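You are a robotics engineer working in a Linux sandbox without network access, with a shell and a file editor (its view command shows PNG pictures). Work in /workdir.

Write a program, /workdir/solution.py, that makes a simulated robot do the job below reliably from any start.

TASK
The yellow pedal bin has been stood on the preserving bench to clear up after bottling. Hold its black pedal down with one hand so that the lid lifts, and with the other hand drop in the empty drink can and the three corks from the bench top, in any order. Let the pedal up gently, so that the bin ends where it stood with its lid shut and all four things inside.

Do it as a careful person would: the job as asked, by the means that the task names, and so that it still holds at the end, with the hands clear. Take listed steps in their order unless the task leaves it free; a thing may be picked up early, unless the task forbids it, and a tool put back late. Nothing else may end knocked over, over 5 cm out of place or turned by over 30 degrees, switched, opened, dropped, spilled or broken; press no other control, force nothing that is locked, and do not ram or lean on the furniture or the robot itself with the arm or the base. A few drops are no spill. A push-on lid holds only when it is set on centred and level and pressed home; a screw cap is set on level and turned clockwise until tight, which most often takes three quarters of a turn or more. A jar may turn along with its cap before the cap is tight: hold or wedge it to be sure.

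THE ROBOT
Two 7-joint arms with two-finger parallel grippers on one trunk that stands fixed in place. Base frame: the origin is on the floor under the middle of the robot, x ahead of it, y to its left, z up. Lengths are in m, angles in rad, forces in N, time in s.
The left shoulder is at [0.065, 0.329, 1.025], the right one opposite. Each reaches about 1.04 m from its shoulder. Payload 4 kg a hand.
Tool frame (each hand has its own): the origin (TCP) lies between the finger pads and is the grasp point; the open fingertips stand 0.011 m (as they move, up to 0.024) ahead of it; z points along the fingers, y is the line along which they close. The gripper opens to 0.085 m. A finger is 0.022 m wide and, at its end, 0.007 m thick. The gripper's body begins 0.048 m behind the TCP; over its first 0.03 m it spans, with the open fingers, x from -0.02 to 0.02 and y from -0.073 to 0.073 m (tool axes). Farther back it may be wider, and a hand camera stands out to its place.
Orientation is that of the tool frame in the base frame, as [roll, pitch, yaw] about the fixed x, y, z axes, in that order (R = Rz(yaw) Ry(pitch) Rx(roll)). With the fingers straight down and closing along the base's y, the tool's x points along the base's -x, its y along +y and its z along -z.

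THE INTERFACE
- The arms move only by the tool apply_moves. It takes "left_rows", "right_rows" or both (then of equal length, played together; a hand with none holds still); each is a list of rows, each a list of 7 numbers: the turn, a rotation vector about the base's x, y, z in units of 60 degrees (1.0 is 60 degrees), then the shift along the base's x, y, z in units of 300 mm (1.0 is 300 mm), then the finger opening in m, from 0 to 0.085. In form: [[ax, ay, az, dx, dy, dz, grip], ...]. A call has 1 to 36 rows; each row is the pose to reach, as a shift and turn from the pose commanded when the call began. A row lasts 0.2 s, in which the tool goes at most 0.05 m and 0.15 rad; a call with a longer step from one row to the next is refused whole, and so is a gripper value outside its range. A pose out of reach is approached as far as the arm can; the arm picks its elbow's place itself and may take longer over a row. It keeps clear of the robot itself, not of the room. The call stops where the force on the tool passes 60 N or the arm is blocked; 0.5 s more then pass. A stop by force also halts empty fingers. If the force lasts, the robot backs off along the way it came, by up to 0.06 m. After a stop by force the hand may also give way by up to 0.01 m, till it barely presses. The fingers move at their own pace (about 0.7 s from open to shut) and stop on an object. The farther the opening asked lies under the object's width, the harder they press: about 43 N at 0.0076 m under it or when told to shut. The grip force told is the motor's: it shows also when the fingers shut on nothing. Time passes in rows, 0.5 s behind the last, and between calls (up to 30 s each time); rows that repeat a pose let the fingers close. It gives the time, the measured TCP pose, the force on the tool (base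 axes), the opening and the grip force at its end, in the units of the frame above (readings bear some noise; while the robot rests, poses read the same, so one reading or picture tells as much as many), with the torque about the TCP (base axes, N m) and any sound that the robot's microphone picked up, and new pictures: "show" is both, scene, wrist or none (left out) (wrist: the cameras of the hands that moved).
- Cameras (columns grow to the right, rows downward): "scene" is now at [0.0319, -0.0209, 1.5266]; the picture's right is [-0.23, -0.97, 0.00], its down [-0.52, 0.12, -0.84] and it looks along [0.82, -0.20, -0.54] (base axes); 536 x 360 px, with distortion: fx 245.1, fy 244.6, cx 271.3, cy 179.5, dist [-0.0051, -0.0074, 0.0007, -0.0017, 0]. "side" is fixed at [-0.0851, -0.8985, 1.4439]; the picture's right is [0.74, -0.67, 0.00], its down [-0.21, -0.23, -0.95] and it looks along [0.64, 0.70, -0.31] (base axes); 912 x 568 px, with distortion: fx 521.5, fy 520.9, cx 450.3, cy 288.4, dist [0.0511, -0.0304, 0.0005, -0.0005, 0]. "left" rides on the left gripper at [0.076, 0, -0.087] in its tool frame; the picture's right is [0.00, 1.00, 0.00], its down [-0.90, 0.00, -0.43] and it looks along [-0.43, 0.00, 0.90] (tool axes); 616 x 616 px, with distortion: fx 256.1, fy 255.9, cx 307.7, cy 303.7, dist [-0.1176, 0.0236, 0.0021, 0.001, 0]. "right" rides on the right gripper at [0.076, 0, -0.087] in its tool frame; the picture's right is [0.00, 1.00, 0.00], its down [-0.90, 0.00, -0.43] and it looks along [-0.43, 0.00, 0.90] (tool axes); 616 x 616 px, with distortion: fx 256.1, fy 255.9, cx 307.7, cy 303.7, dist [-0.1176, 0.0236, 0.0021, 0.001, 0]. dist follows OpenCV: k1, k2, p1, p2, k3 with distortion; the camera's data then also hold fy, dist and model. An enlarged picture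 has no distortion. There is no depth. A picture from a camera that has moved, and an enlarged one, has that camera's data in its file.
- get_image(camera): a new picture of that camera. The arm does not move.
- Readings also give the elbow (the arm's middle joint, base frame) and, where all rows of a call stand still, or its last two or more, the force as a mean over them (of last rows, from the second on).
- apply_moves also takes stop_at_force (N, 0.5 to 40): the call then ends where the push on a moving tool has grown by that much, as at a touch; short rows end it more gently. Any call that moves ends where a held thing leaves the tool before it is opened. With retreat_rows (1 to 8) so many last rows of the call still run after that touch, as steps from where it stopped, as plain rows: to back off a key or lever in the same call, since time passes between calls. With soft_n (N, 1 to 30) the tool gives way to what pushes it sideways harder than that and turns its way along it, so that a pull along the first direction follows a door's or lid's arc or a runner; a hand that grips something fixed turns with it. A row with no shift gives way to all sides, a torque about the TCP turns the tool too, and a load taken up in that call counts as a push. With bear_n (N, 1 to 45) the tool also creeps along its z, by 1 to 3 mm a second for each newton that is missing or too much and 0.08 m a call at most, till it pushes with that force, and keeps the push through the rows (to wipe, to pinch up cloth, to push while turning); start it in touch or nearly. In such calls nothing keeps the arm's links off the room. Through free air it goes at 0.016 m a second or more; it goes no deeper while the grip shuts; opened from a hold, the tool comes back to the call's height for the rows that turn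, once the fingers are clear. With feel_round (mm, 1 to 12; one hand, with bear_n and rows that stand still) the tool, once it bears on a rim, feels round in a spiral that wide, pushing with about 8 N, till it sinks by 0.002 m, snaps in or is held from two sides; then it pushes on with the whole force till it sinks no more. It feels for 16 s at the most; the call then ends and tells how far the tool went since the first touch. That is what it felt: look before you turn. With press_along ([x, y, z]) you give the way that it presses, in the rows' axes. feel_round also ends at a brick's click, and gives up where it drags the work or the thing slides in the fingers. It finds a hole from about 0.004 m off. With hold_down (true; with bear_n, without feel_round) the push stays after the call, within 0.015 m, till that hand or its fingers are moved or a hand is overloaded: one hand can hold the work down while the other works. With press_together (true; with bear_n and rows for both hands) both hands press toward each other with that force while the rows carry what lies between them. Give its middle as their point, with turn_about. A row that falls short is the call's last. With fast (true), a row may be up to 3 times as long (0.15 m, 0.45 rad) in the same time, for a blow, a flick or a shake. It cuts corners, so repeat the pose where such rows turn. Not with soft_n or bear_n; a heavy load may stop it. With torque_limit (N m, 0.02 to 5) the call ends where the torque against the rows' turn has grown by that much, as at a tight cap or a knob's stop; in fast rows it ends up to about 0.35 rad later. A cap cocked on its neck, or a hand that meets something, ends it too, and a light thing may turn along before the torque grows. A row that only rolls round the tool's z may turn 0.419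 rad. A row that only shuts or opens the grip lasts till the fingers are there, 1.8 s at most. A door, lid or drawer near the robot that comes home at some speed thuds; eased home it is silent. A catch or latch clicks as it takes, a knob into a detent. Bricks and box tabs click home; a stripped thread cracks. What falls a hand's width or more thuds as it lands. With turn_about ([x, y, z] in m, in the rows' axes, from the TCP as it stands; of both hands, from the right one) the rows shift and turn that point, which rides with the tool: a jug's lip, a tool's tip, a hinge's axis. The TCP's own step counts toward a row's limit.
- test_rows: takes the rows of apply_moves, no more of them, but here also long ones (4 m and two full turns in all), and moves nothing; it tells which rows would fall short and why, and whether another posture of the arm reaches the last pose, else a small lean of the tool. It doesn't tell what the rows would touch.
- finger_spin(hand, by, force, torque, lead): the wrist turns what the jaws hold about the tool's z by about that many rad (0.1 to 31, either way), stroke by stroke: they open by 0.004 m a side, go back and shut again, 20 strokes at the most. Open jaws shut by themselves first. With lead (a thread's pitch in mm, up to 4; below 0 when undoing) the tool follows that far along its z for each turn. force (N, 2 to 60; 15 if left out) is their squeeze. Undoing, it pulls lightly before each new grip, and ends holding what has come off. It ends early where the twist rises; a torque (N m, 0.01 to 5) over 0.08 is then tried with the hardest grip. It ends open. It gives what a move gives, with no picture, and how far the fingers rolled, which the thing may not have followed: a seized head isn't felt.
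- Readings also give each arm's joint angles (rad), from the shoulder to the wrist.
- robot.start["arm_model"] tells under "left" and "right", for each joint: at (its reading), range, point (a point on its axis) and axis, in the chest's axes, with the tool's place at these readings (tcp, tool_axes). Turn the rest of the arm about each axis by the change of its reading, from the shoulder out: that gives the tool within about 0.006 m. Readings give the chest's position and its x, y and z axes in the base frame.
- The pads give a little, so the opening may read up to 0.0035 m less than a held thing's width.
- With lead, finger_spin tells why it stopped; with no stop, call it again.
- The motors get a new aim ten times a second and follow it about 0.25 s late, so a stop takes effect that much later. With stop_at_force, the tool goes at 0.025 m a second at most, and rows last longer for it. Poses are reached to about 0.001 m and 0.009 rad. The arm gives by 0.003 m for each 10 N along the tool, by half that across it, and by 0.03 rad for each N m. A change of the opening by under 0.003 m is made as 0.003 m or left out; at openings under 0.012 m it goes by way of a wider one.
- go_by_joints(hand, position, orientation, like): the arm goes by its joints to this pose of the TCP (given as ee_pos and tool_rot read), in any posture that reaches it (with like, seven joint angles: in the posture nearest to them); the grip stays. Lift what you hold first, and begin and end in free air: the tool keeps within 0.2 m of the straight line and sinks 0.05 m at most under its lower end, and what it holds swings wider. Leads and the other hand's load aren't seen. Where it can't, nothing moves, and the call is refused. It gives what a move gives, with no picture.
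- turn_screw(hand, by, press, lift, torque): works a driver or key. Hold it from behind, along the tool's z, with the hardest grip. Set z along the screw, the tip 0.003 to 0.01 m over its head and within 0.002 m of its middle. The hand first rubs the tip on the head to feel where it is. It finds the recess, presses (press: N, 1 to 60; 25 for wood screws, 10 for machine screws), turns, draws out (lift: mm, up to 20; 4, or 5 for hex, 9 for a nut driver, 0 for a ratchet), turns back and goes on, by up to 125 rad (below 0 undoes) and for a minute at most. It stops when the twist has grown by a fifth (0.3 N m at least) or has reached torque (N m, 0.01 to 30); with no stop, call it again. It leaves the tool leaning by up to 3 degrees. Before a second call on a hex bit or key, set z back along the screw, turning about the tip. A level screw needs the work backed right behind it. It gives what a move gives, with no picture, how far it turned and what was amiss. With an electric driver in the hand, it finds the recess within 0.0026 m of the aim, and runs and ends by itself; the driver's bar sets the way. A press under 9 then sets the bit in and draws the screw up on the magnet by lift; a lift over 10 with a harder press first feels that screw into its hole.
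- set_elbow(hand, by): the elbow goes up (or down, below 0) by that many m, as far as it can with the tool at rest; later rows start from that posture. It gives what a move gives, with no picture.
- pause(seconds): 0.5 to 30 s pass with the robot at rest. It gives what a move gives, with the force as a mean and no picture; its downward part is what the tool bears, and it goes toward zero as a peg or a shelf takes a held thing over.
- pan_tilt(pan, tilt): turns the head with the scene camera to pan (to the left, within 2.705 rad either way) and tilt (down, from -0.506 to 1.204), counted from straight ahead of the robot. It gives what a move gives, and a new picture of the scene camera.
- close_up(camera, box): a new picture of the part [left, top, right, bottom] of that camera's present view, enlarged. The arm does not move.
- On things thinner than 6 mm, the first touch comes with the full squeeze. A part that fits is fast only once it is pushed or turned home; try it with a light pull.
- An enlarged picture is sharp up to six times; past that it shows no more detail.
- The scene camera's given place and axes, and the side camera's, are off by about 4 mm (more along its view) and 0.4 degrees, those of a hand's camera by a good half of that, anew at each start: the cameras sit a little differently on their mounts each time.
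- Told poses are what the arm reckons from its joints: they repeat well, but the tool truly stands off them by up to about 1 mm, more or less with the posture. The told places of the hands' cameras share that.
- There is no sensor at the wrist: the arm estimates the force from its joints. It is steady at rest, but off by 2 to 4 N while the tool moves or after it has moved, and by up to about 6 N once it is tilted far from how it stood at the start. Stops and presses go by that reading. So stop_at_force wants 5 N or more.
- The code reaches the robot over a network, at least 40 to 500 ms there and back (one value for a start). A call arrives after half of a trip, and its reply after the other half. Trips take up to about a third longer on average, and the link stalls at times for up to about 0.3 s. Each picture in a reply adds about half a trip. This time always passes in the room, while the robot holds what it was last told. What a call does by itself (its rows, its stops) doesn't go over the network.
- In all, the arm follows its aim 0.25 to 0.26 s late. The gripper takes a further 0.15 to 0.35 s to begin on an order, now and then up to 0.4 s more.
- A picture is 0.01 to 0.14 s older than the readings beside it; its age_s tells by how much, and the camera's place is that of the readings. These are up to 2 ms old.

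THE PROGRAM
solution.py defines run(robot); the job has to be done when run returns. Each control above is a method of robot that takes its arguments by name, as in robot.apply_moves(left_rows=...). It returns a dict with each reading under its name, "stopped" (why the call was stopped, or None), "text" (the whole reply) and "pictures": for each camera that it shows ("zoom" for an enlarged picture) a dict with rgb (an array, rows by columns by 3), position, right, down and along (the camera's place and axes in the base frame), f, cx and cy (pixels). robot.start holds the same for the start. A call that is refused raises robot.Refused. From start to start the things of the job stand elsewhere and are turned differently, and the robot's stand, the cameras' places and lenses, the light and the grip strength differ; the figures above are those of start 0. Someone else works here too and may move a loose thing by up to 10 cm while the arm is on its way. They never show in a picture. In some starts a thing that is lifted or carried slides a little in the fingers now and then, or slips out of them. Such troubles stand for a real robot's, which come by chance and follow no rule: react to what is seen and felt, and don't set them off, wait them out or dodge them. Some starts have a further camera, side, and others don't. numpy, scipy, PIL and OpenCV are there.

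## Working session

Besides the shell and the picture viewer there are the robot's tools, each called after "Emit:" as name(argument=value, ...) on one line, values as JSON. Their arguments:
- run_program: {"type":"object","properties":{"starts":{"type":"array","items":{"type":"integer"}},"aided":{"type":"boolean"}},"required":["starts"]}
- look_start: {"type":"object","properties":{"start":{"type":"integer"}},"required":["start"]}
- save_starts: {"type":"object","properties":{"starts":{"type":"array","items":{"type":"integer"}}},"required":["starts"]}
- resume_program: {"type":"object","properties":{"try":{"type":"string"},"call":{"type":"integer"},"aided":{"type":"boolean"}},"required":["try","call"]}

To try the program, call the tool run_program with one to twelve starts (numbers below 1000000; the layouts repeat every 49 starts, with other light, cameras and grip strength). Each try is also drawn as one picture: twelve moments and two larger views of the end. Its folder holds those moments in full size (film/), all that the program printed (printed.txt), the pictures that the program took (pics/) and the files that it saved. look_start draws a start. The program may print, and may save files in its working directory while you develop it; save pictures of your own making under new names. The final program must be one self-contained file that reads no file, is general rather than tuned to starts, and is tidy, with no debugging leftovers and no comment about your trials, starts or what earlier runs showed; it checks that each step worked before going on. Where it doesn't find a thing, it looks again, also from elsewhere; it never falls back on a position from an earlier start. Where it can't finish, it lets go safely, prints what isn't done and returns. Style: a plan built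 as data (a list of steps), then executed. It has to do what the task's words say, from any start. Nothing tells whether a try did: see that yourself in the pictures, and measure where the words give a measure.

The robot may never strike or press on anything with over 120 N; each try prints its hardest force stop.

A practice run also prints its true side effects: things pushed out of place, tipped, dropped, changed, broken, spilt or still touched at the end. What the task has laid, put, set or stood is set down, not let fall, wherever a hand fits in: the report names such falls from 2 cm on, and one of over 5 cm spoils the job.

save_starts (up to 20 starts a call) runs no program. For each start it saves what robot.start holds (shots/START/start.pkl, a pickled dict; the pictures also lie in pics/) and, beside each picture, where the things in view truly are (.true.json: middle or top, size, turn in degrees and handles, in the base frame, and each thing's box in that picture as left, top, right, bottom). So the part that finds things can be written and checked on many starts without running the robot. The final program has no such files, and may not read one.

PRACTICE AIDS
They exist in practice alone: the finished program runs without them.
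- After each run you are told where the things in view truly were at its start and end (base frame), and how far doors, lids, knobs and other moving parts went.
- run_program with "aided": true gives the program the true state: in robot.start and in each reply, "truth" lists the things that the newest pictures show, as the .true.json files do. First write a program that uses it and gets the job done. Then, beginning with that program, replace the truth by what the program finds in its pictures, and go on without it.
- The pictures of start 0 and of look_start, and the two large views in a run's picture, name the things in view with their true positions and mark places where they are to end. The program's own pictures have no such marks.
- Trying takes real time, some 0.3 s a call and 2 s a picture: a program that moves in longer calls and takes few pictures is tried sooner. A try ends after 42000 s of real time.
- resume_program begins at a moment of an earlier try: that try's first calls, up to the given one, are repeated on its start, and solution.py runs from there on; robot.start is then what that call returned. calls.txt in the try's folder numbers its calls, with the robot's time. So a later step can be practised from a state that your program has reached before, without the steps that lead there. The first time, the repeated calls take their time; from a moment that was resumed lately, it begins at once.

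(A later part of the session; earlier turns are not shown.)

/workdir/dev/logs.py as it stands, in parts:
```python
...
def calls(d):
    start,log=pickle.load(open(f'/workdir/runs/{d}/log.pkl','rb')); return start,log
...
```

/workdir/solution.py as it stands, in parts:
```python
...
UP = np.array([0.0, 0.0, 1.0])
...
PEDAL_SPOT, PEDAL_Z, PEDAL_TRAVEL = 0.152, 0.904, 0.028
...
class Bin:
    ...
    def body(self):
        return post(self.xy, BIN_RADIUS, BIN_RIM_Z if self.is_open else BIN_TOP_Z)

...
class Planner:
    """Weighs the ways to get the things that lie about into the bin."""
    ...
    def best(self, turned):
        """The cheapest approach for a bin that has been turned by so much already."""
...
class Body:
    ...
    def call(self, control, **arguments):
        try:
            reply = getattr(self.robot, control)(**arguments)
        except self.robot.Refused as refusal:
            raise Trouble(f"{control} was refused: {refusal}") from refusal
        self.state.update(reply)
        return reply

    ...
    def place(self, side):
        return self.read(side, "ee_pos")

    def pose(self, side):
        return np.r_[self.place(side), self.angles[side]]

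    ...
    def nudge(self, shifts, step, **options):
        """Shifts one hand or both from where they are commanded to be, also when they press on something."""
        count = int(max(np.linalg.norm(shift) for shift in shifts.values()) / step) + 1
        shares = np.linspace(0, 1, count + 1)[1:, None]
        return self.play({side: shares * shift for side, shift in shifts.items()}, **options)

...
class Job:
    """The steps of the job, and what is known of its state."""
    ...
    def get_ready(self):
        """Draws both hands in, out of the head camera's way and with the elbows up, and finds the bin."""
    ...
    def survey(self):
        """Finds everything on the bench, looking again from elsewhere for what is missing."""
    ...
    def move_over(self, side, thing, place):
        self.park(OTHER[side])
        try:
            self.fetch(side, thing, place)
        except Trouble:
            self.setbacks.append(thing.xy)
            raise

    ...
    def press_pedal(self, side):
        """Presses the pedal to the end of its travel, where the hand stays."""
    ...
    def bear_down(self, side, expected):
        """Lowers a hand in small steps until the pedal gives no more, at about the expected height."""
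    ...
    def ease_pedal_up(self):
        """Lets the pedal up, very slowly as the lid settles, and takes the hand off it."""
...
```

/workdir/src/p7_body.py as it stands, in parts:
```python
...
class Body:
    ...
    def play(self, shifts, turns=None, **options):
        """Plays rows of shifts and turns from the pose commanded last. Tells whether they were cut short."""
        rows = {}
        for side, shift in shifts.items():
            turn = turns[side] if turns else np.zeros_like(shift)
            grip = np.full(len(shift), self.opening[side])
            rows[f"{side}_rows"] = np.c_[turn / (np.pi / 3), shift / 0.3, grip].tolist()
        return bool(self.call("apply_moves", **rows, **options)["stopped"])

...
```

View /workdir/view/a.png

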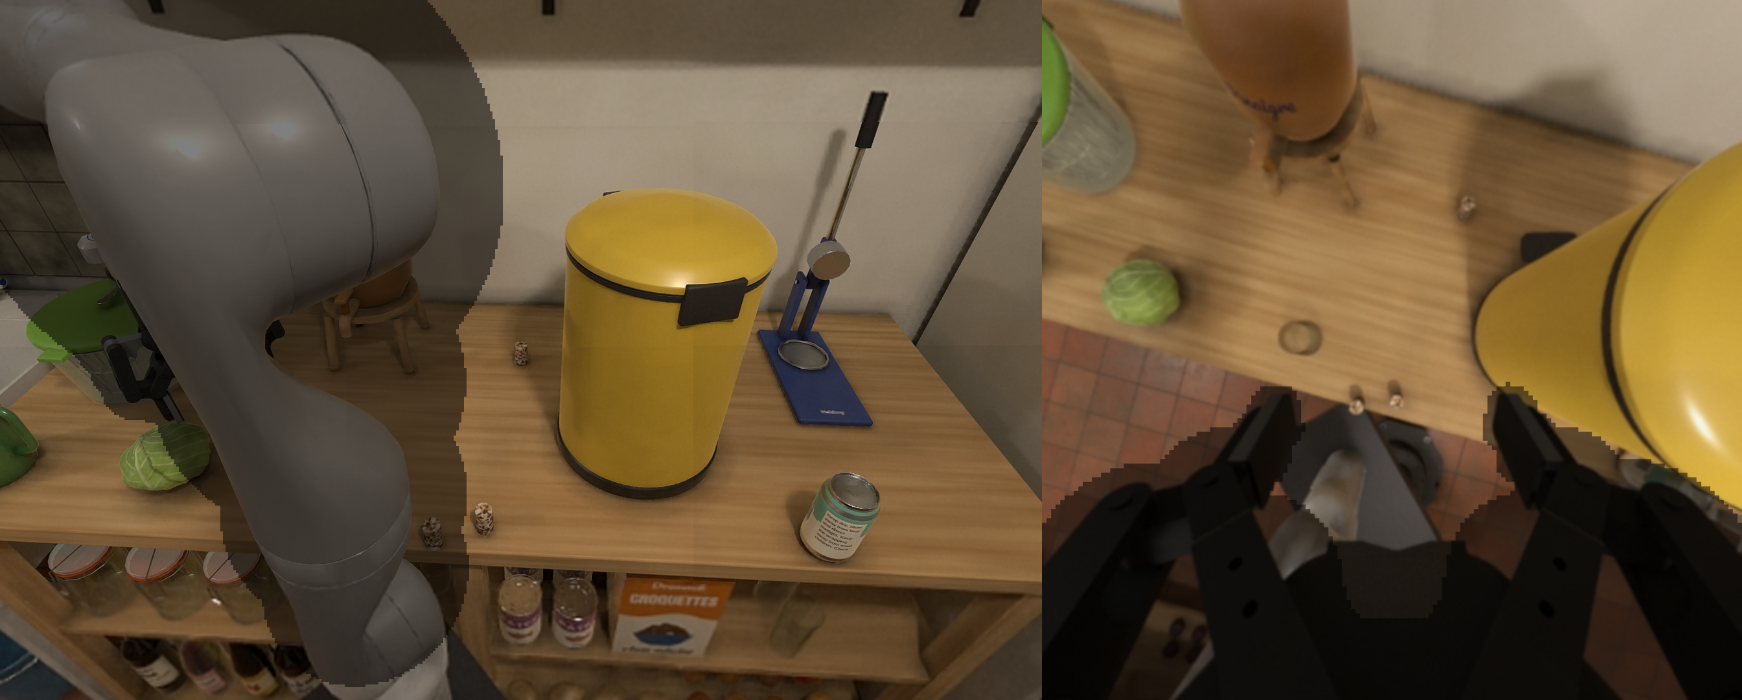

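```bash
cd /workdir; for d in runs/015_* runs/017_* runs/019_* runs/021_*; do [ -f $d/trace.txt ] || continue; awk -v D=$d '/^step ease_pedal_up/{e=1;n=0;s="";th=0} e&&/^ease/{n++; s=s sprintf(" %.1f",$2*1000)} e&&/heard/{s=s " <<" $0 ">>"; th=1} /^step park/{if(e&&n){print D, th?"THUD":"quiet", s}; e=0}' $d/trace.txt; done | sed 's/apply_moves//; s/None//; s/  */ /g' | cut -c1-260
```

```text
runs/017_start1 THUD 28.0 28.0 27.9 27.8 27.7 27.4 24.3 19.3 15.2 12.1 8.6 4.5 << [ 346 645.2 ['heard: thud'] ]>> 1.0 -0.6 -0.6 -0.7 -2.7
runs/017_start19 quiet 16.7 15.3 11.7 8.3 4.9 1.1 -0.4 -0.5 -0.6 -2.7
runs/017_start19 quiet 28.0 27.9 27.8 27.7 24.8 20.8 16.8 13.4 9.8 6.6 2.9 -0.3 -0.4 -0.5 -2.8
runs/017_start33 quiet 28.1 28.0 27.9 27.8 27.7 27.5 24.5 18.6 13.0 8.1 3.9 0.2 -0.6 -0.7 -0.8 -0.9 -1.9
runs/017_start35 quiet 19.5 17.2 13.6 10.1 6.6 3.5 2.8 2.8 2.7 -0.4
runs/017_start36 quiet 28.0 28.0 27.9 27.6 27.5 27.3 24.0 18.6 12.8 8.8 4.9 1.0 -0.6 -0.7 -0.8 -0.9 -2.0
runs/017_start4 quiet 19.7 17.1 13.5 9.5 5.9 1.6 0.4 0.3 0.2 -0.1 -2.0
runs/017_start4 quiet 28.0 27.9 27.8 27.7 27.6 27.4 23.7 17.7 12.5 8.2 4.6 1.2 0.1 0.0 -0.1 -0.1 -2.2
runs/017_start45 quiet 28.1 28.0 27.9 27.9 27.7 26.8 22.6 19.4 15.5 12.0 8.5 5.0 1.6 -0.8 -0.9 -0.9 -2.8
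runs/017_start6 quiet 28.0 28.0 27.9 27.9 27.8 27.7 25.9 21.4 16.6 12.3 7.9 4.6 1.0 -0.2 -0.3 -0.4 -0.5
runs/019_start1 THUD 28.1 28.0 27.9 27.8 27.7 27.4 25.2 20.1 16.0 11.9 8.5 5.5 << [ 444 813.7 ['heard: thud'] ]>> 1.4 -0.1 -0.2 -0.3 -2.3
runs/019_start19 THUD 28.2 28.1 28.0 27.9 27.8 25.8 21.4 17.4 13.6 10.2 7.0 3.3 << [ 166 329.1 ['heard: thud'] ]>> 0.5 -0.7 -0.8 -1.7
runs/019_start19 quiet 28.1 28.0 27.7 27.7 27.6 26.6 23.4 19.5 16.0 12.4 8.4 5.2 1.7 -1.0 -1.1 -1.2 -2.9
runs/019_start19 THUD 28.0 27.9 27.8 27.8 27.6 26.5 23.5 19.6 15.7 11.9 8.4 4.6 << [ 351 716.9 ['heard: thud'] ]>> 1.8 -1.0 -1.0 -1.1
runs/019_start22 quiet 28.0 27.9 27.9 27.8 27.8 27.6 27.6 27.3 24.1 18.1 11.3 6.8 1.8 -0.3 -0.4 -0.5 -0.5 -0.6 -2.8
runs/019_start33 quiet 28.2 28.2 28.1 27.9 27.9 25.2 18.9 12.6 8.7 4.8 0.5 -0.6 -0.7 -0.8 -0.9 -1.0
runs/019_start36 quiet 28.0 27.9 27.8 27.7 27.7 27.6 27.8 26.1 21.4 16.4 10.8 6.4 1.7 1.7 1.6 1.5 1.4 1.4 -0.7
runs/019_start36 quiet 28.0 27.9 27.9 27.8 27.7 27.6 25.0 20.8 16.4 12.0 8.5 5.2 1.9 1.1 1.1 1.0 -0.7 -2.6
runs/019_start4 quiet 27.9 27.9 27.8 27.7 27.7 27.6 27.5 27.0 22.2 16.8 11.5 7.6 3.9 0.2 -0.1 -0.2 -0.2 -0.3
runs/019_start6 quiet 28.0 27.9 27.8 27.8 27.7 27.6 25.7 21.6 16.8 12.2 8.3 4.8 1.1 -0.2 -0.2 -0.3 -1.3
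runs/021_start1 quiet 28.0 27.9 27.8 27.7 27.6 27.3 25.3 20.4 15.4 11.1 8.1 4.8 0.0 -0.1 -0.2 -0.3 -1.3
runs/021_start33 quiet 28.2 28.2 28.1 28.0 27.9 25.2 17.9 12.5 8.3 4.6 0.1 -0.1 -0.2 -0.3 -0.3 -1.5
runs/021_start33 quiet 28.1 28.0 27.9 27.8 27.7 27.5 23.9 18.6 12.8 8.2 4.0 -0.3 -0.4 -0.4 -0.5 -0.6 -2.5
runs/021_start34 quiet 28.2 28.1 28.0 27.5 22.9 18.4 13.3 9.1 5.5 0.6 -0.7 -0.8 -0.8 -0.9 -2.7
runs/021_start36 quiet 28.0 27.9 27.8 27.8 27.7 27.6 24.5 20.4 16.0 12.3 8.1 4.5 0.5 -0.7 -0.8 -0.8 -1.8
runs/021_start4 quiet 28.0 28.0 27.9 27.8 27.7 27.6 27.5 27.3 23.5 17.8 11.6 6.9 2.6 0.1 0.0 -0.1 -0.2 -0.1
runs/021_start42 quiet 31.1 31.0 30.9 30.9 30.8 30.2 27.0 23.0 19.3 15.0 11.9 8.5 7.7 7.6 7.5 7.4 4.3 1.3 -1.9
runs/021_start43 quiet 28.0 28.1 28.0 28.0 27.9 27.8 26.6 22.7 17.6 13.5 9.1 5.7 1.6 1.5 1.4 1.4 0.1
runs/021_start47 quiet 28.0 27.9 27.9 27.8 27.7 27.1 24.4 19.8 16.0 11.9 7.9 4.4 0.8 -0.4 -0.5 -0.6 -2.6
```

```bash
cd /workdir; cat > dev/exp3.py <<'E'

def trace(*a):
    with open('trace.txt', 'a') as f: print(*a, file=f)
def lid(body):
    r = body.call("get_image", camera="scene")
    return [(t['name'][-5:], {k: v for k, v in t.items() if k in ('at', 'value', 'angle', 'turned', 'open', 'state')}) for t in r.get('truth', []) if 'bin ' in t['name']]
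def run(robot):
    np.set_printoptions(precision=3, suppress=True, linewidth=200)
    job = Job(robot); body = job.body
    job.get_ready(); job.survey()
    ap = Planner(job.room, body.arms, job.parks, []).best(0.0)
    for m in ap.moves[:0]: job.move_over(*m)
    side = ap.pedal_hand
    job.press_pedal(side)
    expected = job.pedal_bottom
    print(side, body.pose(side), ap.turn)
    for speed in (0.3, 0.6, 1.2, 2.4, 4.8, 0.08, 0.15, 0.3, 0.6, 1.2, 2.4, 0.15, 0.3, 0.6, 1.2, 9.6):
        out = []
        for _ in range(40):
            to_go = job.pedal_bottom + PEDAL_TRAVEL - body.place(side)[2]
            if to_go < 0.012: break
            body.nudge({side: 0.0028 * UP}, 0.0006)
        for _ in range(10):
            to_go = job.pedal_bottom + PEDAL_TRAVEL - body.place(side)[2]
            if to_go < -0.002: break
            d = min(0.028, 35 * speed / 1000)
            body.nudge({side: d * UP}, speed / 1000)
            out.append((round(to_go * 1000, 1), body.state.get('heard') or [l for l in body.state['text'].splitlines() if 'heard' in l]))
        print(speed, 'THUD' if any(h for _, h in out) else 'quiet', out, flush=True)
        body.nudge({side: (expected + PEDAL_TRAVEL + 0.002 - body.place(side)[2]) * UP}, 0.003)
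        body.nudge({side: -0.02 * UP}, 0.0017)
        job.bear_down(side, expected)
    job.ease_pedal_up()
E
cat src/p*.py dev/exp3.py > solution.py; python3 -m py_compile solution.py
```

```text
(no output)
```

Emit:
run_program(starts=[19,0,2,22,5,7], aided=true)

```text
start 19: the program ran to its end; ended at 694 s after 313 calls; force stops 0; side effects: none; picture: runs/022_start19/film.png
truly, at the start (base frame, m): empty lemonade can middle [0.555, -0.235, 0.917], turned 51.0 degrees; yellow recycling bin middle [0.705, -0.013, 1.032], turned 2.0 degrees; cork middle [0.603, 0.299, 0.881], turned 124.0 degrees; cork middle [0.602, 0.156, 0.881], turned -74.0 degrees; cork middle [0.853, 0.265, 0.881], turned -9.0 degrees; vinegar cruet middle [0.55, 0.416, 0.902], turned -90.0 degrees; lettuce middle [0.55, 0.6, 0.906], turned -90.0 degrees; vinegar crock tap middle [0.765, 0.38, 1.043], turned to 0.0 degrees (shut 0.0, open 90.0); yellow recycling bin pedal middle [0.709, -0.163, 0.899], turned to -0.0 degrees (shut 0.0, open 6.0)
truly, at the end (base frame, m): empty lemonade can middle [0.543, -0.144, 0.917], turned 50.0 degrees; yellow recycling bin middle [0.705, -0.013, 1.032], turned 2.0 degrees; cork middle [0.603, 0.299, 0.881], turned 124.0 degrees; cork middle [0.602, 0.156, 0.881], turned -74.0 degrees; cork middle [0.853, 0.265, 0.881], turned -9.0 degrees; yellow recycling bin pedal middle [0.71, -0.163, 0.899], turned to -0.0 degrees (shut 0.0, open 6.0); can crusher middle [0.838, -0.42, 0.934], turned -90.0 degrees; yellow recycling bin lid middle [0.705, -0.014, 1.223], turned to -0.0 degrees (shut 0.0, open 94.0); can crusher lever middle [0.929, -0.42, 1.123], turned to 85.0 degrees (shut 0.0, open 85.0); box of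 cat biscuits middle [0.614, -0.154, 0.625], turned -89.0 degrees; box of cat biscuits middle [0.524, -0.153, 0.625], turned -89.0 degrees; lettuce middle [0.55, 0.6, 0.906], turned -90.0 degrees; vinegar cruet middle [0.55, 0.416, 0.902], turned -90.0 degrees
truly, parts that move: vinegar crock tap turns from 0 (shut) to 90 (open) degrees: 0 at the start, 0 to 0 on the way, 0 at the end; yellow recycling bin pedal turns from 0 (shut) to 6 (open) degrees: -0 at the start, -0 to 6.5 on the way, -0 at the end; can crusher lever turns from 0 (shut) to 85 (open) degrees: 85 at the start, 85 to 85 on the way, 85 at the end; yellow recycling bin lid turns from 0 (shut) to 94 (open) degrees: -0 at the start, -0 to 40.5 on the way, -0 at the end
right [ 0.701 -0.179  0.899 73.254 40.     0.   ] 0.0
0.3 THUD [(np.float64(9.1), 'click'), (np.float64(-0.5), 'click')]
0.6 THUD [(np.float64(11.1), 'thud')]
1.2 THUD [(np.float64(11.0), 'thud')]
2.4 THUD [(np.float64(10.9), 'thud')]
4.8 THUD [(np.float64(11.0), 'thud')]
0.08 THUD [(np.float64(10.9), 'click'), (np.float64(6.8), 'click'), (np.float64(3.2), 'click'), (np.float64(0.4), 'click'), (np.float64(-0.7), 'click'), (np.float64(-0.8), 'click'), (np.float64(-0.9), 'click')]
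0.15 THUD [(np.float64(10.7), 'click'), (np.float64(3.8), 'thud'), (np.float64(-0.5), 'thud'), (np.float64(-0.6), 'thud')]
0.3 THUD [(np.float64(11.5), 'thud'), (np.float64(-0.3), 'thud')]
0.6 THUD [(np.float64(10.7), 'click')]
1.2 THUD [(np.float64(9.5), 'thud')]
2.4 THUD [(np.float64(11.4), 'thud')]
0.15 THUD [(np.float64(11.1), 'click'), (np.float64(4.4), 'click'), (np.float64(-0.6), 'click'), (np.float64(-0.7), 'click')]
0.3 THUD [(np.float64(10.5), 'click'), (np.float64(-0.5), 'click')]
0.6 THUD [(np.float64(11.1), 'thud')]
1.2 THUD [(np.float64(11.0), 'thud')]
9.6 THUD [(np.float64(10.9), 'thud')]

start 0: the program ran to its end; ended at 684 s after 303 calls; force stops 0; side effects: none; picture: runs/022_start0/film.png
truly, at the start (base frame, m): empty lemonade can middle [0.532, -0.604, 0.917], turned 58.0 degrees; yellow recycling bin middle [0.809, 0.07, 1.032], turned -139.0 degrees; cork middle [0.562, -0.006, 0.881], turned -25.0 degrees; cork middle [0.519, -0.087, 0.881], turned -26.0 degrees; cork middle [0.465, -0.041, 0.881], turned 157.0 degrees; vinegar cruet middle [0.55, 0.231, 0.902], turned -90.0 degrees; lettuce middle [0.55, 0.6, 0.906], turned -90.0 degrees; vinegar crock tap middle [0.765, 0.38, 1.043], turned to 0.0 degrees (shut 0.0, open 90.0); yellow recycling bin pedal middle [0.711, 0.184, 0.899], turned to -0.0 degrees (shut 0.0, open 6.0); tall fridge-freezer fridge door middle [0.401, -1.019, 1.262], turned to 0.0 degrees (shut 0.0, open 112.0)
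truly, at the end (base frame, m): empty lemonade can middle [0.532, -0.604, 0.917], turned 58.0 degrees; yellow recycling bin middle [0.809, 0.07, 1.032], turned -139.0 degrees; cork middle [0.562, -0.006, 0.881], turned -25.0 degrees; cork middle [0.519, -0.087, 0.881], turned -26.0 degrees; cork middle [0.465, -0.041, 0.881], turned 157.0 degrees; yellow recycling bin pedal middle [0.712, 0.184, 0.899], turned to -0.0 degrees (shut 0.0, open 6.0); vinegar cruet middle [0.55, 0.231, 0.902], turned -90.0 degrees; vinegar crock tap middle [0.765, 0.38, 1.043], turned to 0.0 degrees (shut 0.0, open 90.0); vinegar crock middle [0.849, 0.38, 1.014], turned -90.0 degrees; yellow recycling bin lid middle [0.809, 0.071, 1.223], turned to -0.0 degrees (shut 0.0, open 94.0); lettuce middle [0.55, 0.6, 0.906], turned -90.0 degrees; empty preserving jar lid middle [0.545, 0.453, 0.649], turned to -0.0 degrees (shut 0.0, open 115.0)
truly, parts that move: vinegar crock tap turns from 0 (shut) to 90 (open) degrees: 0 at the start, 0 to 0 on the way, 0 at the end; yellow recycling bin pedal turns from 0 (shut) to 6 (open) degrees: -0 at the start, -0 to 6.5 on the way, -0 at the end; tall fridge-freezer fridge door turns from 0 (shut) to 112 (open) degrees: 0 at the start, 0 to 0 on the way, 0 at the end; empty preserving jar lid turns from 0 (shut) to 115 (open) degrees: -0 at the start, -0 to -0 on the way, -0 at the end; yellow recycling bin lid turns from 0 (shut) to 94 (open) degrees: -0 at the start, -0 to 34.9 on the way, -0 at the end
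left [  0.701   0.2     0.895 -50.356  40.      0.   ] 0.0
0.3 THUD [(np.float64(11.3), 'thud'), (np.float64(-0.5), 'thud')]
0.6 THUD [(np.float64(10.8), 'click')]
1.2 THUD [(np.float64(10.4), 'thud')]
2.4 THUD [(np.float64(11.1), 'thud')]
4.8 THUD [(np.float64(11.1), 'thud')]
0.08 THUD [(np.float64(10.8), 'click'), (np.float64(6.5), 'click'), (np.float64(3.4), 'click'), (np.float64(0.5), 'click'), (np.float64(-0.4), 'click'), (np.float64(-0.5), 'click'), (np.float64(-0.6), 'click')]
0.15 THUD [(np.float64(10.5), 'click'), (np.float64(3.4), 'click'), (np.float64(-0.5), 'click'), (np.float64(-0.7), 'click')]
0.3 THUD [(np.float64(10.9), 'click'), (np.float64(-0.5), 'click')]
0.6 THUD [(np.float64(9.8), 'thud')]
1.2 THUD [(np.float64(10.2), 'thud')]
2.4 THUD [(np.float64(11.0), 'thud')]
0.15 THUD [(np.float64(10.9), 'click'), (np.float64(4.1), 'click'), (np.float64(-0.7), 'click'), (np.float64(-0.9), 'click')]
0.3 THUD [(np.float64(10.2), 'click'), (np.float64(-0.9), 'click')]
0.6 THUD [(np.float64(11.7), 'thud')]
1.2 THUD [(np.float64(10.8), 'thud')]
9.6 THUD [(np.float64(10.7), 'thud')]

start 2: the program ran to its end; ended at 774 s after 307 calls; force stops 0; side effects: none; picture: runs/022_start2/film.png
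truly, at the start (base frame, m): empty lemonade can middle [0.5, -0.306, 0.917], turned -94.0 degrees; yellow recycling bin middle [0.818, -0.108, 1.032], turned -75.0 degrees; cork middle [0.49, 0.251, 0.881], turned -58.0 degrees; cork middle [0.535, 0.206, 0.881], turned -99.0 degrees; cork middle [0.815, 0.182, 0.881], turned 36.0 degrees; vinegar cruet middle [0.55, 0.408, 0.902], turned -90.0 degrees; lettuce middle [0.55, 0.6, 0.906], turned -90.0 degrees; vinegar crock tap middle [0.765, 0.38, 1.043], turned to 0.0 degrees (shut 0.0, open 90.0); yellow recycling bin pedal middle [0.673, -0.146, 0.899], turned to -0.0 degrees (shut 0.0, open 6.0)
truly, at the end (base frame, m): empty lemonade can middle [0.5, -0.306, 0.917], turned -94.0 degrees; yellow recycling bin middle [0.818, -0.108, 1.032], turned -75.0 degrees; cork middle [0.49, 0.251, 0.881], turned -58.0 degrees; cork middle [0.535, 0.206, 0.881], turned -99.0 degrees; cork middle [0.815, 0.182, 0.881], turned 36.0 degrees; yellow recycling bin pedal middle [0.673, -0.146, 0.899], turned to -0.0 degrees (shut 0.0, open 6.0); yellow recycling bin lid middle [0.817, -0.108, 1.223], turned to -0.0 degrees (shut 0.0, open 94.0); can crusher middle [0.838, -0.42, 0.934], turned -90.0 degrees; box of cat biscuits middle [0.614, -0.154, 0.625], turned -89.0 degrees; box of cat biscuits middle [0.524, -0.153, 0.625], turned -89.0 degrees; can crusher lever middle [0.929, -0.42, 1.123], turned to 85.0 degrees (shut 0.0, open 85.0); lettuce middle [0.55, 0.6, 0.906], turned -90.0 degrees; vinegar cruet middle [0.55, 0.408, 0.902], turned -90.0 degrees
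truly, parts that move: vinegar crock tap turns from 0 (shut) to 90 (open) degrees: 0 at the start, 0 to 0 on the way, 0 at the end; yellow recycling bin pedal turns from 0 (shut) to 6 (open) degrees: -0 at the start, -0 to 6.5 on the way, -0 at the end; yellow recycling bin lid turns from 0 (shut) to 94 (open) degrees: -0 at the start, -0 to 38.3 on the way, -0 at the end; can crusher lever turns from 0 (shut) to 85 (open) degrees: 85 at the start, 85 to 85 on the way, 85 at the end
right [ 0.664 -0.157  0.899 54.958 40.     0.   ] 0.0
0.3 THUD [(np.float64(9.6), 'click'), (np.float64(-0.4), 'click')]
0.6 THUD [(np.float64(11.4), 'thud')]
1.2 THUD [(np.float64(10.5), 'thud')]
2.4 THUD [(np.float64(10.9), 'thud')]
4.8 THUD [(np.float64(10.9), 'thud')]
0.08 THUD [(np.float64(11.5), 'click'), (np.float64(6.9), 'click'), (np.float64(4.1), 'click'), (np.float64(1.3), 'click'), (np.float64(-0.5), 'click'), (np.float64(-0.6), 'click'), (np.float64(-0.7), 'click')]
0.15 THUD [(np.float64(11.3), 'click'), (np.float64(4.6), 'click'), (np.float64(-0.5), 'click'), (np.float64(-0.6), 'click')]
0.3 THUD [(np.float64(11.5), 'click'), (np.float64(-0.4), 'click')]
0.6 THUD [(np.float64(11.8), 'click')]
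1.2 THUD [(np.float64(10.7), 'thud')]
2.4 THUD [(np.float64(10.8), 'thud')]
0.15 THUD [(np.float64(10.5), 'click'), (np.float64(4.3), 'click'), (np.float64(-0.4), 'click'), (np.float64(-0.6), 'click')]
0.3 THUD [(np.float64(11.0), 'click'), (np.float64(-0.5), 'click')]
0.6 THUD [(np.float64(9.9), 'thud')]
1.2 THUD [(np.float64(10.0), 'thud')]
9.6 THUD [(np.float64(10.1), 'thud')]

start 22: the program ran to its end; ended at 1033 s after 400 calls; force stops 0; side effects: none; picture: runs/022_start22/film.png
truly, at the start (base frame, m): empty lemonade can middle [0.578, 0.218, 0.917], turned -69.0 degrees; yellow recycling bin middle [0.795, 0.509, 1.032], turned -45.0 degrees; cork middle [0.525, 0.36, 0.881], turned -92.0 degrees; cork middle [0.338, 0.436, 0.881], turned -87.0 degrees; cork middle [0.663, 0.6, 0.881], turned 76.0 degrees; vinegar cruet middle [0.283, 0.566, 0.902], turned -45.0 degrees; yellow recycling bin pedal middle [0.689, 0.402, 0.899], turned to -0.0 degrees (shut 0.0, open 6.0)
truly, at the end (base frame, m): empty lemonade can middle [0.578, 0.218, 0.917], turned -69.0 degrees; yellow recycling bin middle [0.795, 0.509, 1.032], turned -45.0 degrees; cork middle [0.525, 0.36, 0.881], turned -92.0 degrees; cork middle [0.338, 0.436, 0.881], turned -87.0 degrees; cork middle [0.663, 0.6, 0.881], turned 76.0 degrees; yellow recycling bin pedal middle [0.69, 0.403, 0.899], turned to -0.0 degrees (shut 0.0, open 6.0); vinegar cruet middle [0.283, 0.566, 0.902], turned -45.0 degrees; yellow recycling bin lid middle [0.794, 0.509, 1.223], turned to -0.0 degrees (shut 0.0, open 94.0); can crusher middle [0.925, 0.331, 0.934], turned -45.0 degrees; box of cat biscuits middle [0.578, 0.361, 0.625], turned -44.0 degrees; lettuce middle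 [0.0, 0.849, 0.906], turned -45.0 degrees; vinegar crock tap middle [0.308, 0.845, 1.043], turned to 0.0 degrees (shut 0.0, open 90.0); box of cat biscuits middle [0.514, 0.298, 0.625], turned -44.0 degrees; can crusher lever middle [0.989, 0.395, 1.123], turned to 85.0 degrees (shut 0.0, open 85.0)
truly, parts that move: yellow recycling bin pedal turns from 0 (shut) to 6 (open) degrees: -0 at the start, -0 to 6.5 on the way, -0 at the end; vinegar crock tap turns from 0 (shut) to 90 (open) degrees: 0 at the start, 0 to 0 on the way, 0 at the end; yellow recycling bin lid turns from 0 (shut) to 94 (open) degrees: -0 at the start, -0 to 35.1 on the way, -0 at the end; can crusher lever turns from 0 (shut) to 85 (open) degrees: 85 at the start, 85 to 85 on the way, 85 at the end
right [ 0.662  0.409  0.897 35.918 30.     0.   ] 0.0
0.3 THUD [(np.float64(11.9), 'click'), (np.float64(0.2), 'click'), (np.float64(-0.1), 'click')]
0.6 THUD [(np.float64(10.4), 'thud'), (np.float64(-0.3), 'thud')]
1.2 THUD [(np.float64(10.6), 'thud')]
2.4 THUD [(np.float64(7.2), 'thud')]
4.8 THUD [(np.float64(11.3), 'thud')]
0.08 THUD [(np.float64(10.3), 'click'), (np.float64(5.2), 'click'), (np.float64(1.8), 'click'), (np.float64(0.0), 'click'), (np.float64(0.0), 'click'), (np.float64(-0.1), 'click'), (np.float64(-0.2), 'click'), (np.float64(-0.3), 'click'), (np.float64(-1.9), 'click')]
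0.15 THUD [(np.float64(10.3), 'click'), (np.float64(1.9), 'click'), (np.float64(0.0), 'click'), (np.float64(-0.1), 'click'), (np.float64(-1.5), 'click')]
0.3 THUD [(np.float64(10.2), 'click'), (np.float64(0.1), 'click'), (np.float64(-0.7), 'click')]
0.6 THUD [(np.float64(10.1), 'thud'), (np.float64(-0.4), 'thud')]
1.2 THUD [(np.float64(11.4), 'thud')]
2.4 THUD [(np.float64(8.1), 'thud')]
0.15 THUD [(np.float64(9.6), 'click'), (np.float64(1.6), 'click'), (np.float64(0.0), 'click'), (np.float64(-0.2), 'click'), (np.float64(-1.3), 'click')]
0.3 THUD [(np.float64(11.8), 'click'), (np.float64(0.3), 'click'), (np.float64(0.0), 'click')]
0.6 THUD [(np.float64(11.2), 'thud'), (np.float64(-0.3), 'thud')]
1.2 THUD [(np.float64(10.7), 'thud')]
9.6 THUD [(np.float64(11.5), 'thud')]

start 5: the program ran to its end; ended at 770 s after 317 calls; force stops 0; side effects: none; picture: runs/022_start5/film.png
truly, at the start (base frame, m): empty lemonade can middle [0.528, -0.328, 0.917], turned 41.0 degrees; yellow recycling bin middle [0.81, -0.15, 1.032], turned -11.0 degrees; cork middle [0.501, -0.122, 0.881], turned 100.0 degrees; cork middle [0.599, -0.064, 0.881], turned -71.0 degrees; cork middle [0.478, 0.083, 0.881], turned 174.0 degrees; vinegar cruet middle [0.55, 0.25, 0.902], turned -90.0 degrees; lettuce middle [0.55, 0.6, 0.906], turned -90.0 degrees; vinegar crock tap middle [0.765, 0.38, 1.043], turned to 0.0 degrees (shut 0.0, open 90.0)
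truly, at the end (base frame, m): empty lemonade can middle [0.528, -0.328, 0.917], turned 41.0 degrees; yellow recycling bin middle [0.81, -0.15, 1.032], turned -11.0 degrees; cork middle [0.501, -0.122, 0.881], turned 100.0 degrees; cork middle [0.599, -0.064, 0.881], turned -71.0 degrees; cork middle [0.478, 0.083, 0.881], turned 174.0 degrees; yellow recycling bin pedal middle [0.782, -0.297, 0.899], turned to -0.0 degrees (shut 0.0, open 6.0); can crusher middle [0.838, -0.42, 0.934], turned -90.0 degrees; can crusher lever middle [0.929, -0.42, 1.123], turned to 85.0 degrees (shut 0.0, open 85.0); yellow recycling bin lid middle [0.81, -0.151, 1.223], turned to -0.0 degrees (shut 0.0, open 94.0); lettuce middle [0.55, 0.6, 0.906], turned -90.0 degrees; box of cat biscuits middle [0.614, -0.154, 0.625], turned -89.0 degrees
truly, parts that move: vinegar crock tap turns from 0 (shut) to 90 (open) degrees: 0 at the start, 0 to 0 on the way, 0 at the end; yellow recycling bin pedal turns from 0 (shut) to 6 (open) degrees: -0 at the start, -0 to 6.5 on the way, -0 at the end; can crusher lever turns from 0 (shut) to 85 (open) degrees: 85 at the start, 85 to 85 on the way, 85 at the end; yellow recycling bin lid turns from 0 (shut) to 94 (open) degrees: -0 at the start, -0 to 42.9 on the way, -0 at the end
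right [ 0.769 -0.315  0.898 50.115 40.     0.   ] 0.0
0.3 THUD [(np.float64(10.5), 'click'), (np.float64(-1.0), 'click')]
0.6 THUD [(np.float64(10.9), 'thud')]
1.2 THUD [(np.float64(10.3), 'thud')]
2.4 THUD [(np.float64(8.8), 'thud')]
4.8 THUD [(np.float64(9.5), 'thud')]
0.08 THUD [(np.float64(10.2), 'click'), (np.float64(6.6), 'click'), (np.float64(3.1), 'click'), (np.float64(-0.2), 'click'), (np.float64(-0.9), 'click'), (np.float64(-0.9), 'click'), (np.float64(-1.0), 'click')]
0.15 THUD [(np.float64(10.0), 'click'), (np.float64(3.0), 'click'), (np.float64(-1.1), 'click'), (np.float64(-1.2), 'click')]
0.3 THUD [(np.float64(10.6), 'click'), (np.float64(-1.1), 'click')]
0.6 THUD [(np.float64(10.1), 'thud')]
1.2 THUD [(np.float64(11.8), 'thud')]
2.4 THUD [(np.float64(10.2), 'thud')]
0.15 THUD [(np.float64(10.2), 'click'), (np.float64(3.3), 'click'), (np.float64(-0.8), 'click'), (np.float64(-0.9), 'click')]
0.3 THUD [(np.float64(11.6), 'click'), (np.float64(-0.7), 'click')]
0.6 THUD [(np.float64(11.4), 'click')]
1.2 THUD [(np.float64(10.4), 'thud')]
9.6 THUD [(np.float64(9.8), 'thud')]

start 7: the program ran to its end; ended at 778 s after 340 calls; force stops 0; side effects: none; picture: runs/022_start7/film.png
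truly, at the start (base frame, m): empty lemonade can middle [0.546, -0.564, 0.917], turned -69.0 degrees; yellow recycling bin middle [0.895, 0.048, 1.032], turned 20.0 degrees; cork middle [0.515, -0.179, 0.881], turned 50.0 degrees; cork middle [0.49, 0.155, 0.881], turned 63.0 degrees; cork middle [0.678, 0.141, 0.881], turned 66.0 degrees; vinegar cruet middle [0.55, 0.24, 0.902], turned -90.0 degrees; lettuce middle [0.55, 0.6, 0.906], turned -90.0 degrees; vinegar crock tap middle [0.765, 0.38, 1.043], turned to 0.0 degrees (shut 0.0, open 90.0)
truly, at the end (base frame, m): empty lemonade can middle [0.546, -0.564, 0.917], turned -69.0 degrees; yellow recycling bin middle [0.895, 0.048, 1.032], turned 21.0 degrees; cork middle [0.515, -0.179, 0.881], turned 50.0 degrees; cork middle [0.49, 0.155, 0.881], turned 63.0 degrees; cork middle [0.678, 0.141, 0.881], turned 66.0 degrees; yellow recycling bin pedal middle [0.948, -0.092, 0.899], turned to -0.0 degrees (shut 0.0, open 6.0); can crusher middle [0.838, -0.42, 0.934], turned -90.0 degrees; can crusher lever middle [0.929, -0.42, 1.123], turned to 85.0 degrees (shut 0.0, open 85.0); yellow recycling bin lid middle [0.896, 0.047, 1.223], turned to -0.0 degrees (shut 0.0, open 94.0); lettuce middle [0.55, 0.6, 0.906], turned -90.0 degrees; box of cat biscuits middle [0.614, -0.154, 0.625], turned -89.0 degrees
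truly, parts that move: vinegar crock tap turns from 0 (shut) to 90 (open) degrees: 0 at the start, 0 to 0 on the way, 0 at the end; can crusher lever turns from 0 (shut) to 85 (open) degrees: 85 at the start, 85 to 85 on the way, 85 at the end; yellow recycling bin pedal turns from 0 (shut) to 6 (open) degrees: -0 at the start, -0 to 6.5 on the way, -0 at the end; yellow recycling bin lid turns from 0 (shut) to 94 (open) degrees: -0 at the start, -0 to 44.6 on the way, -0 at the end
right [ 0.915 -0.11   0.897 41.114 30.     0.   ] 0.0
0.3 THUD [(np.float64(9.9), 'click'), (np.float64(0.2), 'click')]
0.6 THUD [(np.float64(9.6), 'thud')]
1.2 THUD [(np.float64(8.9), 'thud')]
2.4 THUD [(np.float64(8.1), 'thud')]
4.8 THUD [(np.float64(8.7), 'thud')]
0.08 THUD [(np.float64(8.5), 'click'), (np.float64(4.3), 'click'), (np.float64(0.9), 'click'), (np.float64(0.1), 'click'), (np.float64(0.0), 'click'), (np.float64(0.0), 'click'), (np.float64(-0.1), 'click')]
0.15 THUD [(np.float64(9.2), 'click'), (np.float64(1.3), 'click'), (np.float64(0.3), 'click'), (np.float64(0.1), 'click')]
0.3 THUD [(np.float64(8.1), 'click'), (np.float64(0.0), 'click')]
0.6 THUD [(np.float64(8.9), 'thud')]
1.2 THUD [(np.float64(7.7), 'thud')]
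2.4 THUD [(np.float64(9.3), 'thud')]
0.15 THUD [(np.float64(9.1), 'click'), (np.float64(2.2), 'thud'), (np.float64(0.2), 'thud'), (np.float64(0.0), 'thud')]
0.3 THUD [(np.float64(9.1), 'click'), (np.float64(0.0), 'click')]
0.6 THUD [(np.float64(8.2), 'thud')]
1.2 THUD [(np.float64(9.5), 'thud')]
9.6 THUD [(np.float64(8.6), 'thud')]
```

```bash
cd /workdir/dev; cat > t_lid.py <<'E'
from logs import *
for d in sys.argv[1:]:
    start,log=calls(d); print(d); last=None
    for i,(n,k,o) in enumerate(log,1):
        if isinstance(o,str): continue
        if 'heard' in o and 'click' in str(o['heard']): print('  click',o['time'])
        if o.get('pictures') and o.get('truth'):
            L=[t for t in o['truth'] if t['name'] in('yellow recycling bin lid','yellow recycling bin pedal')]
            if last is None and L: print(L[0]); last=1
            s=[(t['name'][-5:],[v for kk,v in t.items() if kk in('at','value','now','position','turned_to','q')]) for t in L]
            if s and n!='close_up': print('  ',i,n,o.get('time'),s)
E
python3 t_lid.py 021_start47 | cut -c1-600 | head -40; ls ../runs/022_start0 ../runs/022_start0/pics ../runs/022_start0/film
```

```text
021_start47
{'name': 'yellow recycling bin lid', 'centre': [0.888, -0.099, 1.223], 'handles': [[0.981, -0.197, 1.211]], 'moves': 'turns', 'axis': [-0.72, -0.69, 0.0], 'pivot': [0.801, -0.007, 1.209], 'now': -0.0, 'shut_open': [0.0, 94.0]}
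   29 pan_tilt 75.1 [('n lid', [-0.0])]
   31 get_image None [('pedal', [-0.0]), ('n lid', [-0.0])]
   32 get_image None [('pedal', [-0.0]), ('n lid', [-0.0])]
   38 pan_tilt 88.8 [('pedal', [-0.0]), ('n lid', [-0.0])]
   40 get_image None [('pedal', [-0.0]), ('n lid', [-0.0])]
   41 get_image None [('pedal', [-0.0]), ('n lid', [-0.0])]
   50 pan_tilt 109.0 [('pedal', [-0.0]), ('n lid', [-0.0])]
   52 get_image None [('pedal', [-0.0]), ('n lid', [-0.0])]
   53 get_image None [('pedal', [-0.0]), ('n lid', [-0.0])]
   62 pan_tilt 129.5 [('pedal', [-0.0]), ('n lid', [-0.0])]
   64 get_image None [('pedal', [-0.0]), ('n lid', [-0.0])]
   65 get_image None [('pedal', [-0.0]), ('n lid', [-0.0])]
   80 pan_tilt 173.6 [('pedal', [-0.0]), ('n lid', [-0.0])]
   82 get_image None [('pedal', [-0.0]), ('n lid', [-0.0])]
  click 187.2
   95 pan_tilt 192.3 [('pedal', [6.5])]
   99 get_image None [('pedal', [6.5])]
   109 pan_tilt 219.7 [('pedal', [6.5]), ('n lid', [68.2])]
   116 get_image None [('pedal', [6.5])]
   127 pan_tilt 258.9 [('pedal', [6.5]), ('n lid', [68.2])]
   134 get_image None [('pedal', [6.5])]
   143 pan_tilt 290.1 [('pedal', [6.5]), ('n lid', [68.2])]
   151 get_image None [('pedal', [6.5])]
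   162 pan_tilt 330.3 [('pedal', [6.5]), ('n lid', [68.2])]
   213 pan_tilt 471.7 [('pedal', [-0.0]), ('n lid', [-0.0])]
   215 get_image None [('pedal', [-0.0]), ('n lid', [-0.0])]
   216 get_image None [('pedal', [-0.0]), ('n lid', [-0.0])]
   222 pan_tilt 485.6 [('pedal', [-0.0]), ('n lid', [-0.0])]
   224 get_image None [('pedal', [-0.0]), ('n lid', [-0.0])]
   225 get_image None [('pedal', [-0.0]), ('n lid', [-0.0])]
   234 pan_tilt 505.6 [('pedal', [-0.0]), ('n lid', [-0.0])]
   236 get_image None [('pedal', [-0.0]), ('n lid', [-0.0])]
   237 get_image None [('pedal', [-0.0]), ('n lid', [-0.0])]
   246 pan_tilt 523.3 [('pedal', [-0.0]), ('n lid', [-0.0])]
   248 get_image None [('pedal', [-0.0]), ('n lid', [-0.0])]
   249 get_image None [('pedal', [-0.0]), ('n lid', [-0.0])]
../runs/022_start0:
calls.txt
film
film.png
pics
printed.txt
solution.py
trace.txt

../runs/022_start0/film:
00_0s.png
01_23s.png
02_58s.png
03_87s.png
04_117s.png
05_149s.png
06_210s.png
07_271s.png
08_343s.png
09_426s.png
10_597s.png
11_684s.png

../runs/022_start0/pics:
000_left.json
000_left.png
000_right.json
000_right.png
000_scene.json
000_scene.png
000_side.json
000_side.png
006_scene.json
006_scene.png
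007_scene.json
007_scene.png
008_zoom.json
008_zoom.png
009_zoom.json
009_zoom.png
010_zoom.json
010_zoom.png
011_zoom.json
011_zoom.png
012_zoom.json
012_zoom.png
013_zoom.json
013_zoom.png
020_scene.json
020_scene.png
021_zoom.json
021_zoom.png
022_left.json
022_left.png
037_scene.json
037_scene.png
```

```bash
cd /workdir/dev; python3 - <<'E'
from logs import *
start,log=calls('021_start47')
ims=[log[i-1][2]['pictures']['scene']['rgb'] for i in (95,109)]
a=cv2.imread('/workdir/runs/022_start0/pics/037_scene.png')[...,::-1]
o=np.hstack(ims+[a])
cv2.imwrite('/workdir/view/a.png',cv2.resize(o,None,fx=1.2,fy=1.2)[...,::-1])
E
```

```text
(no output)
```

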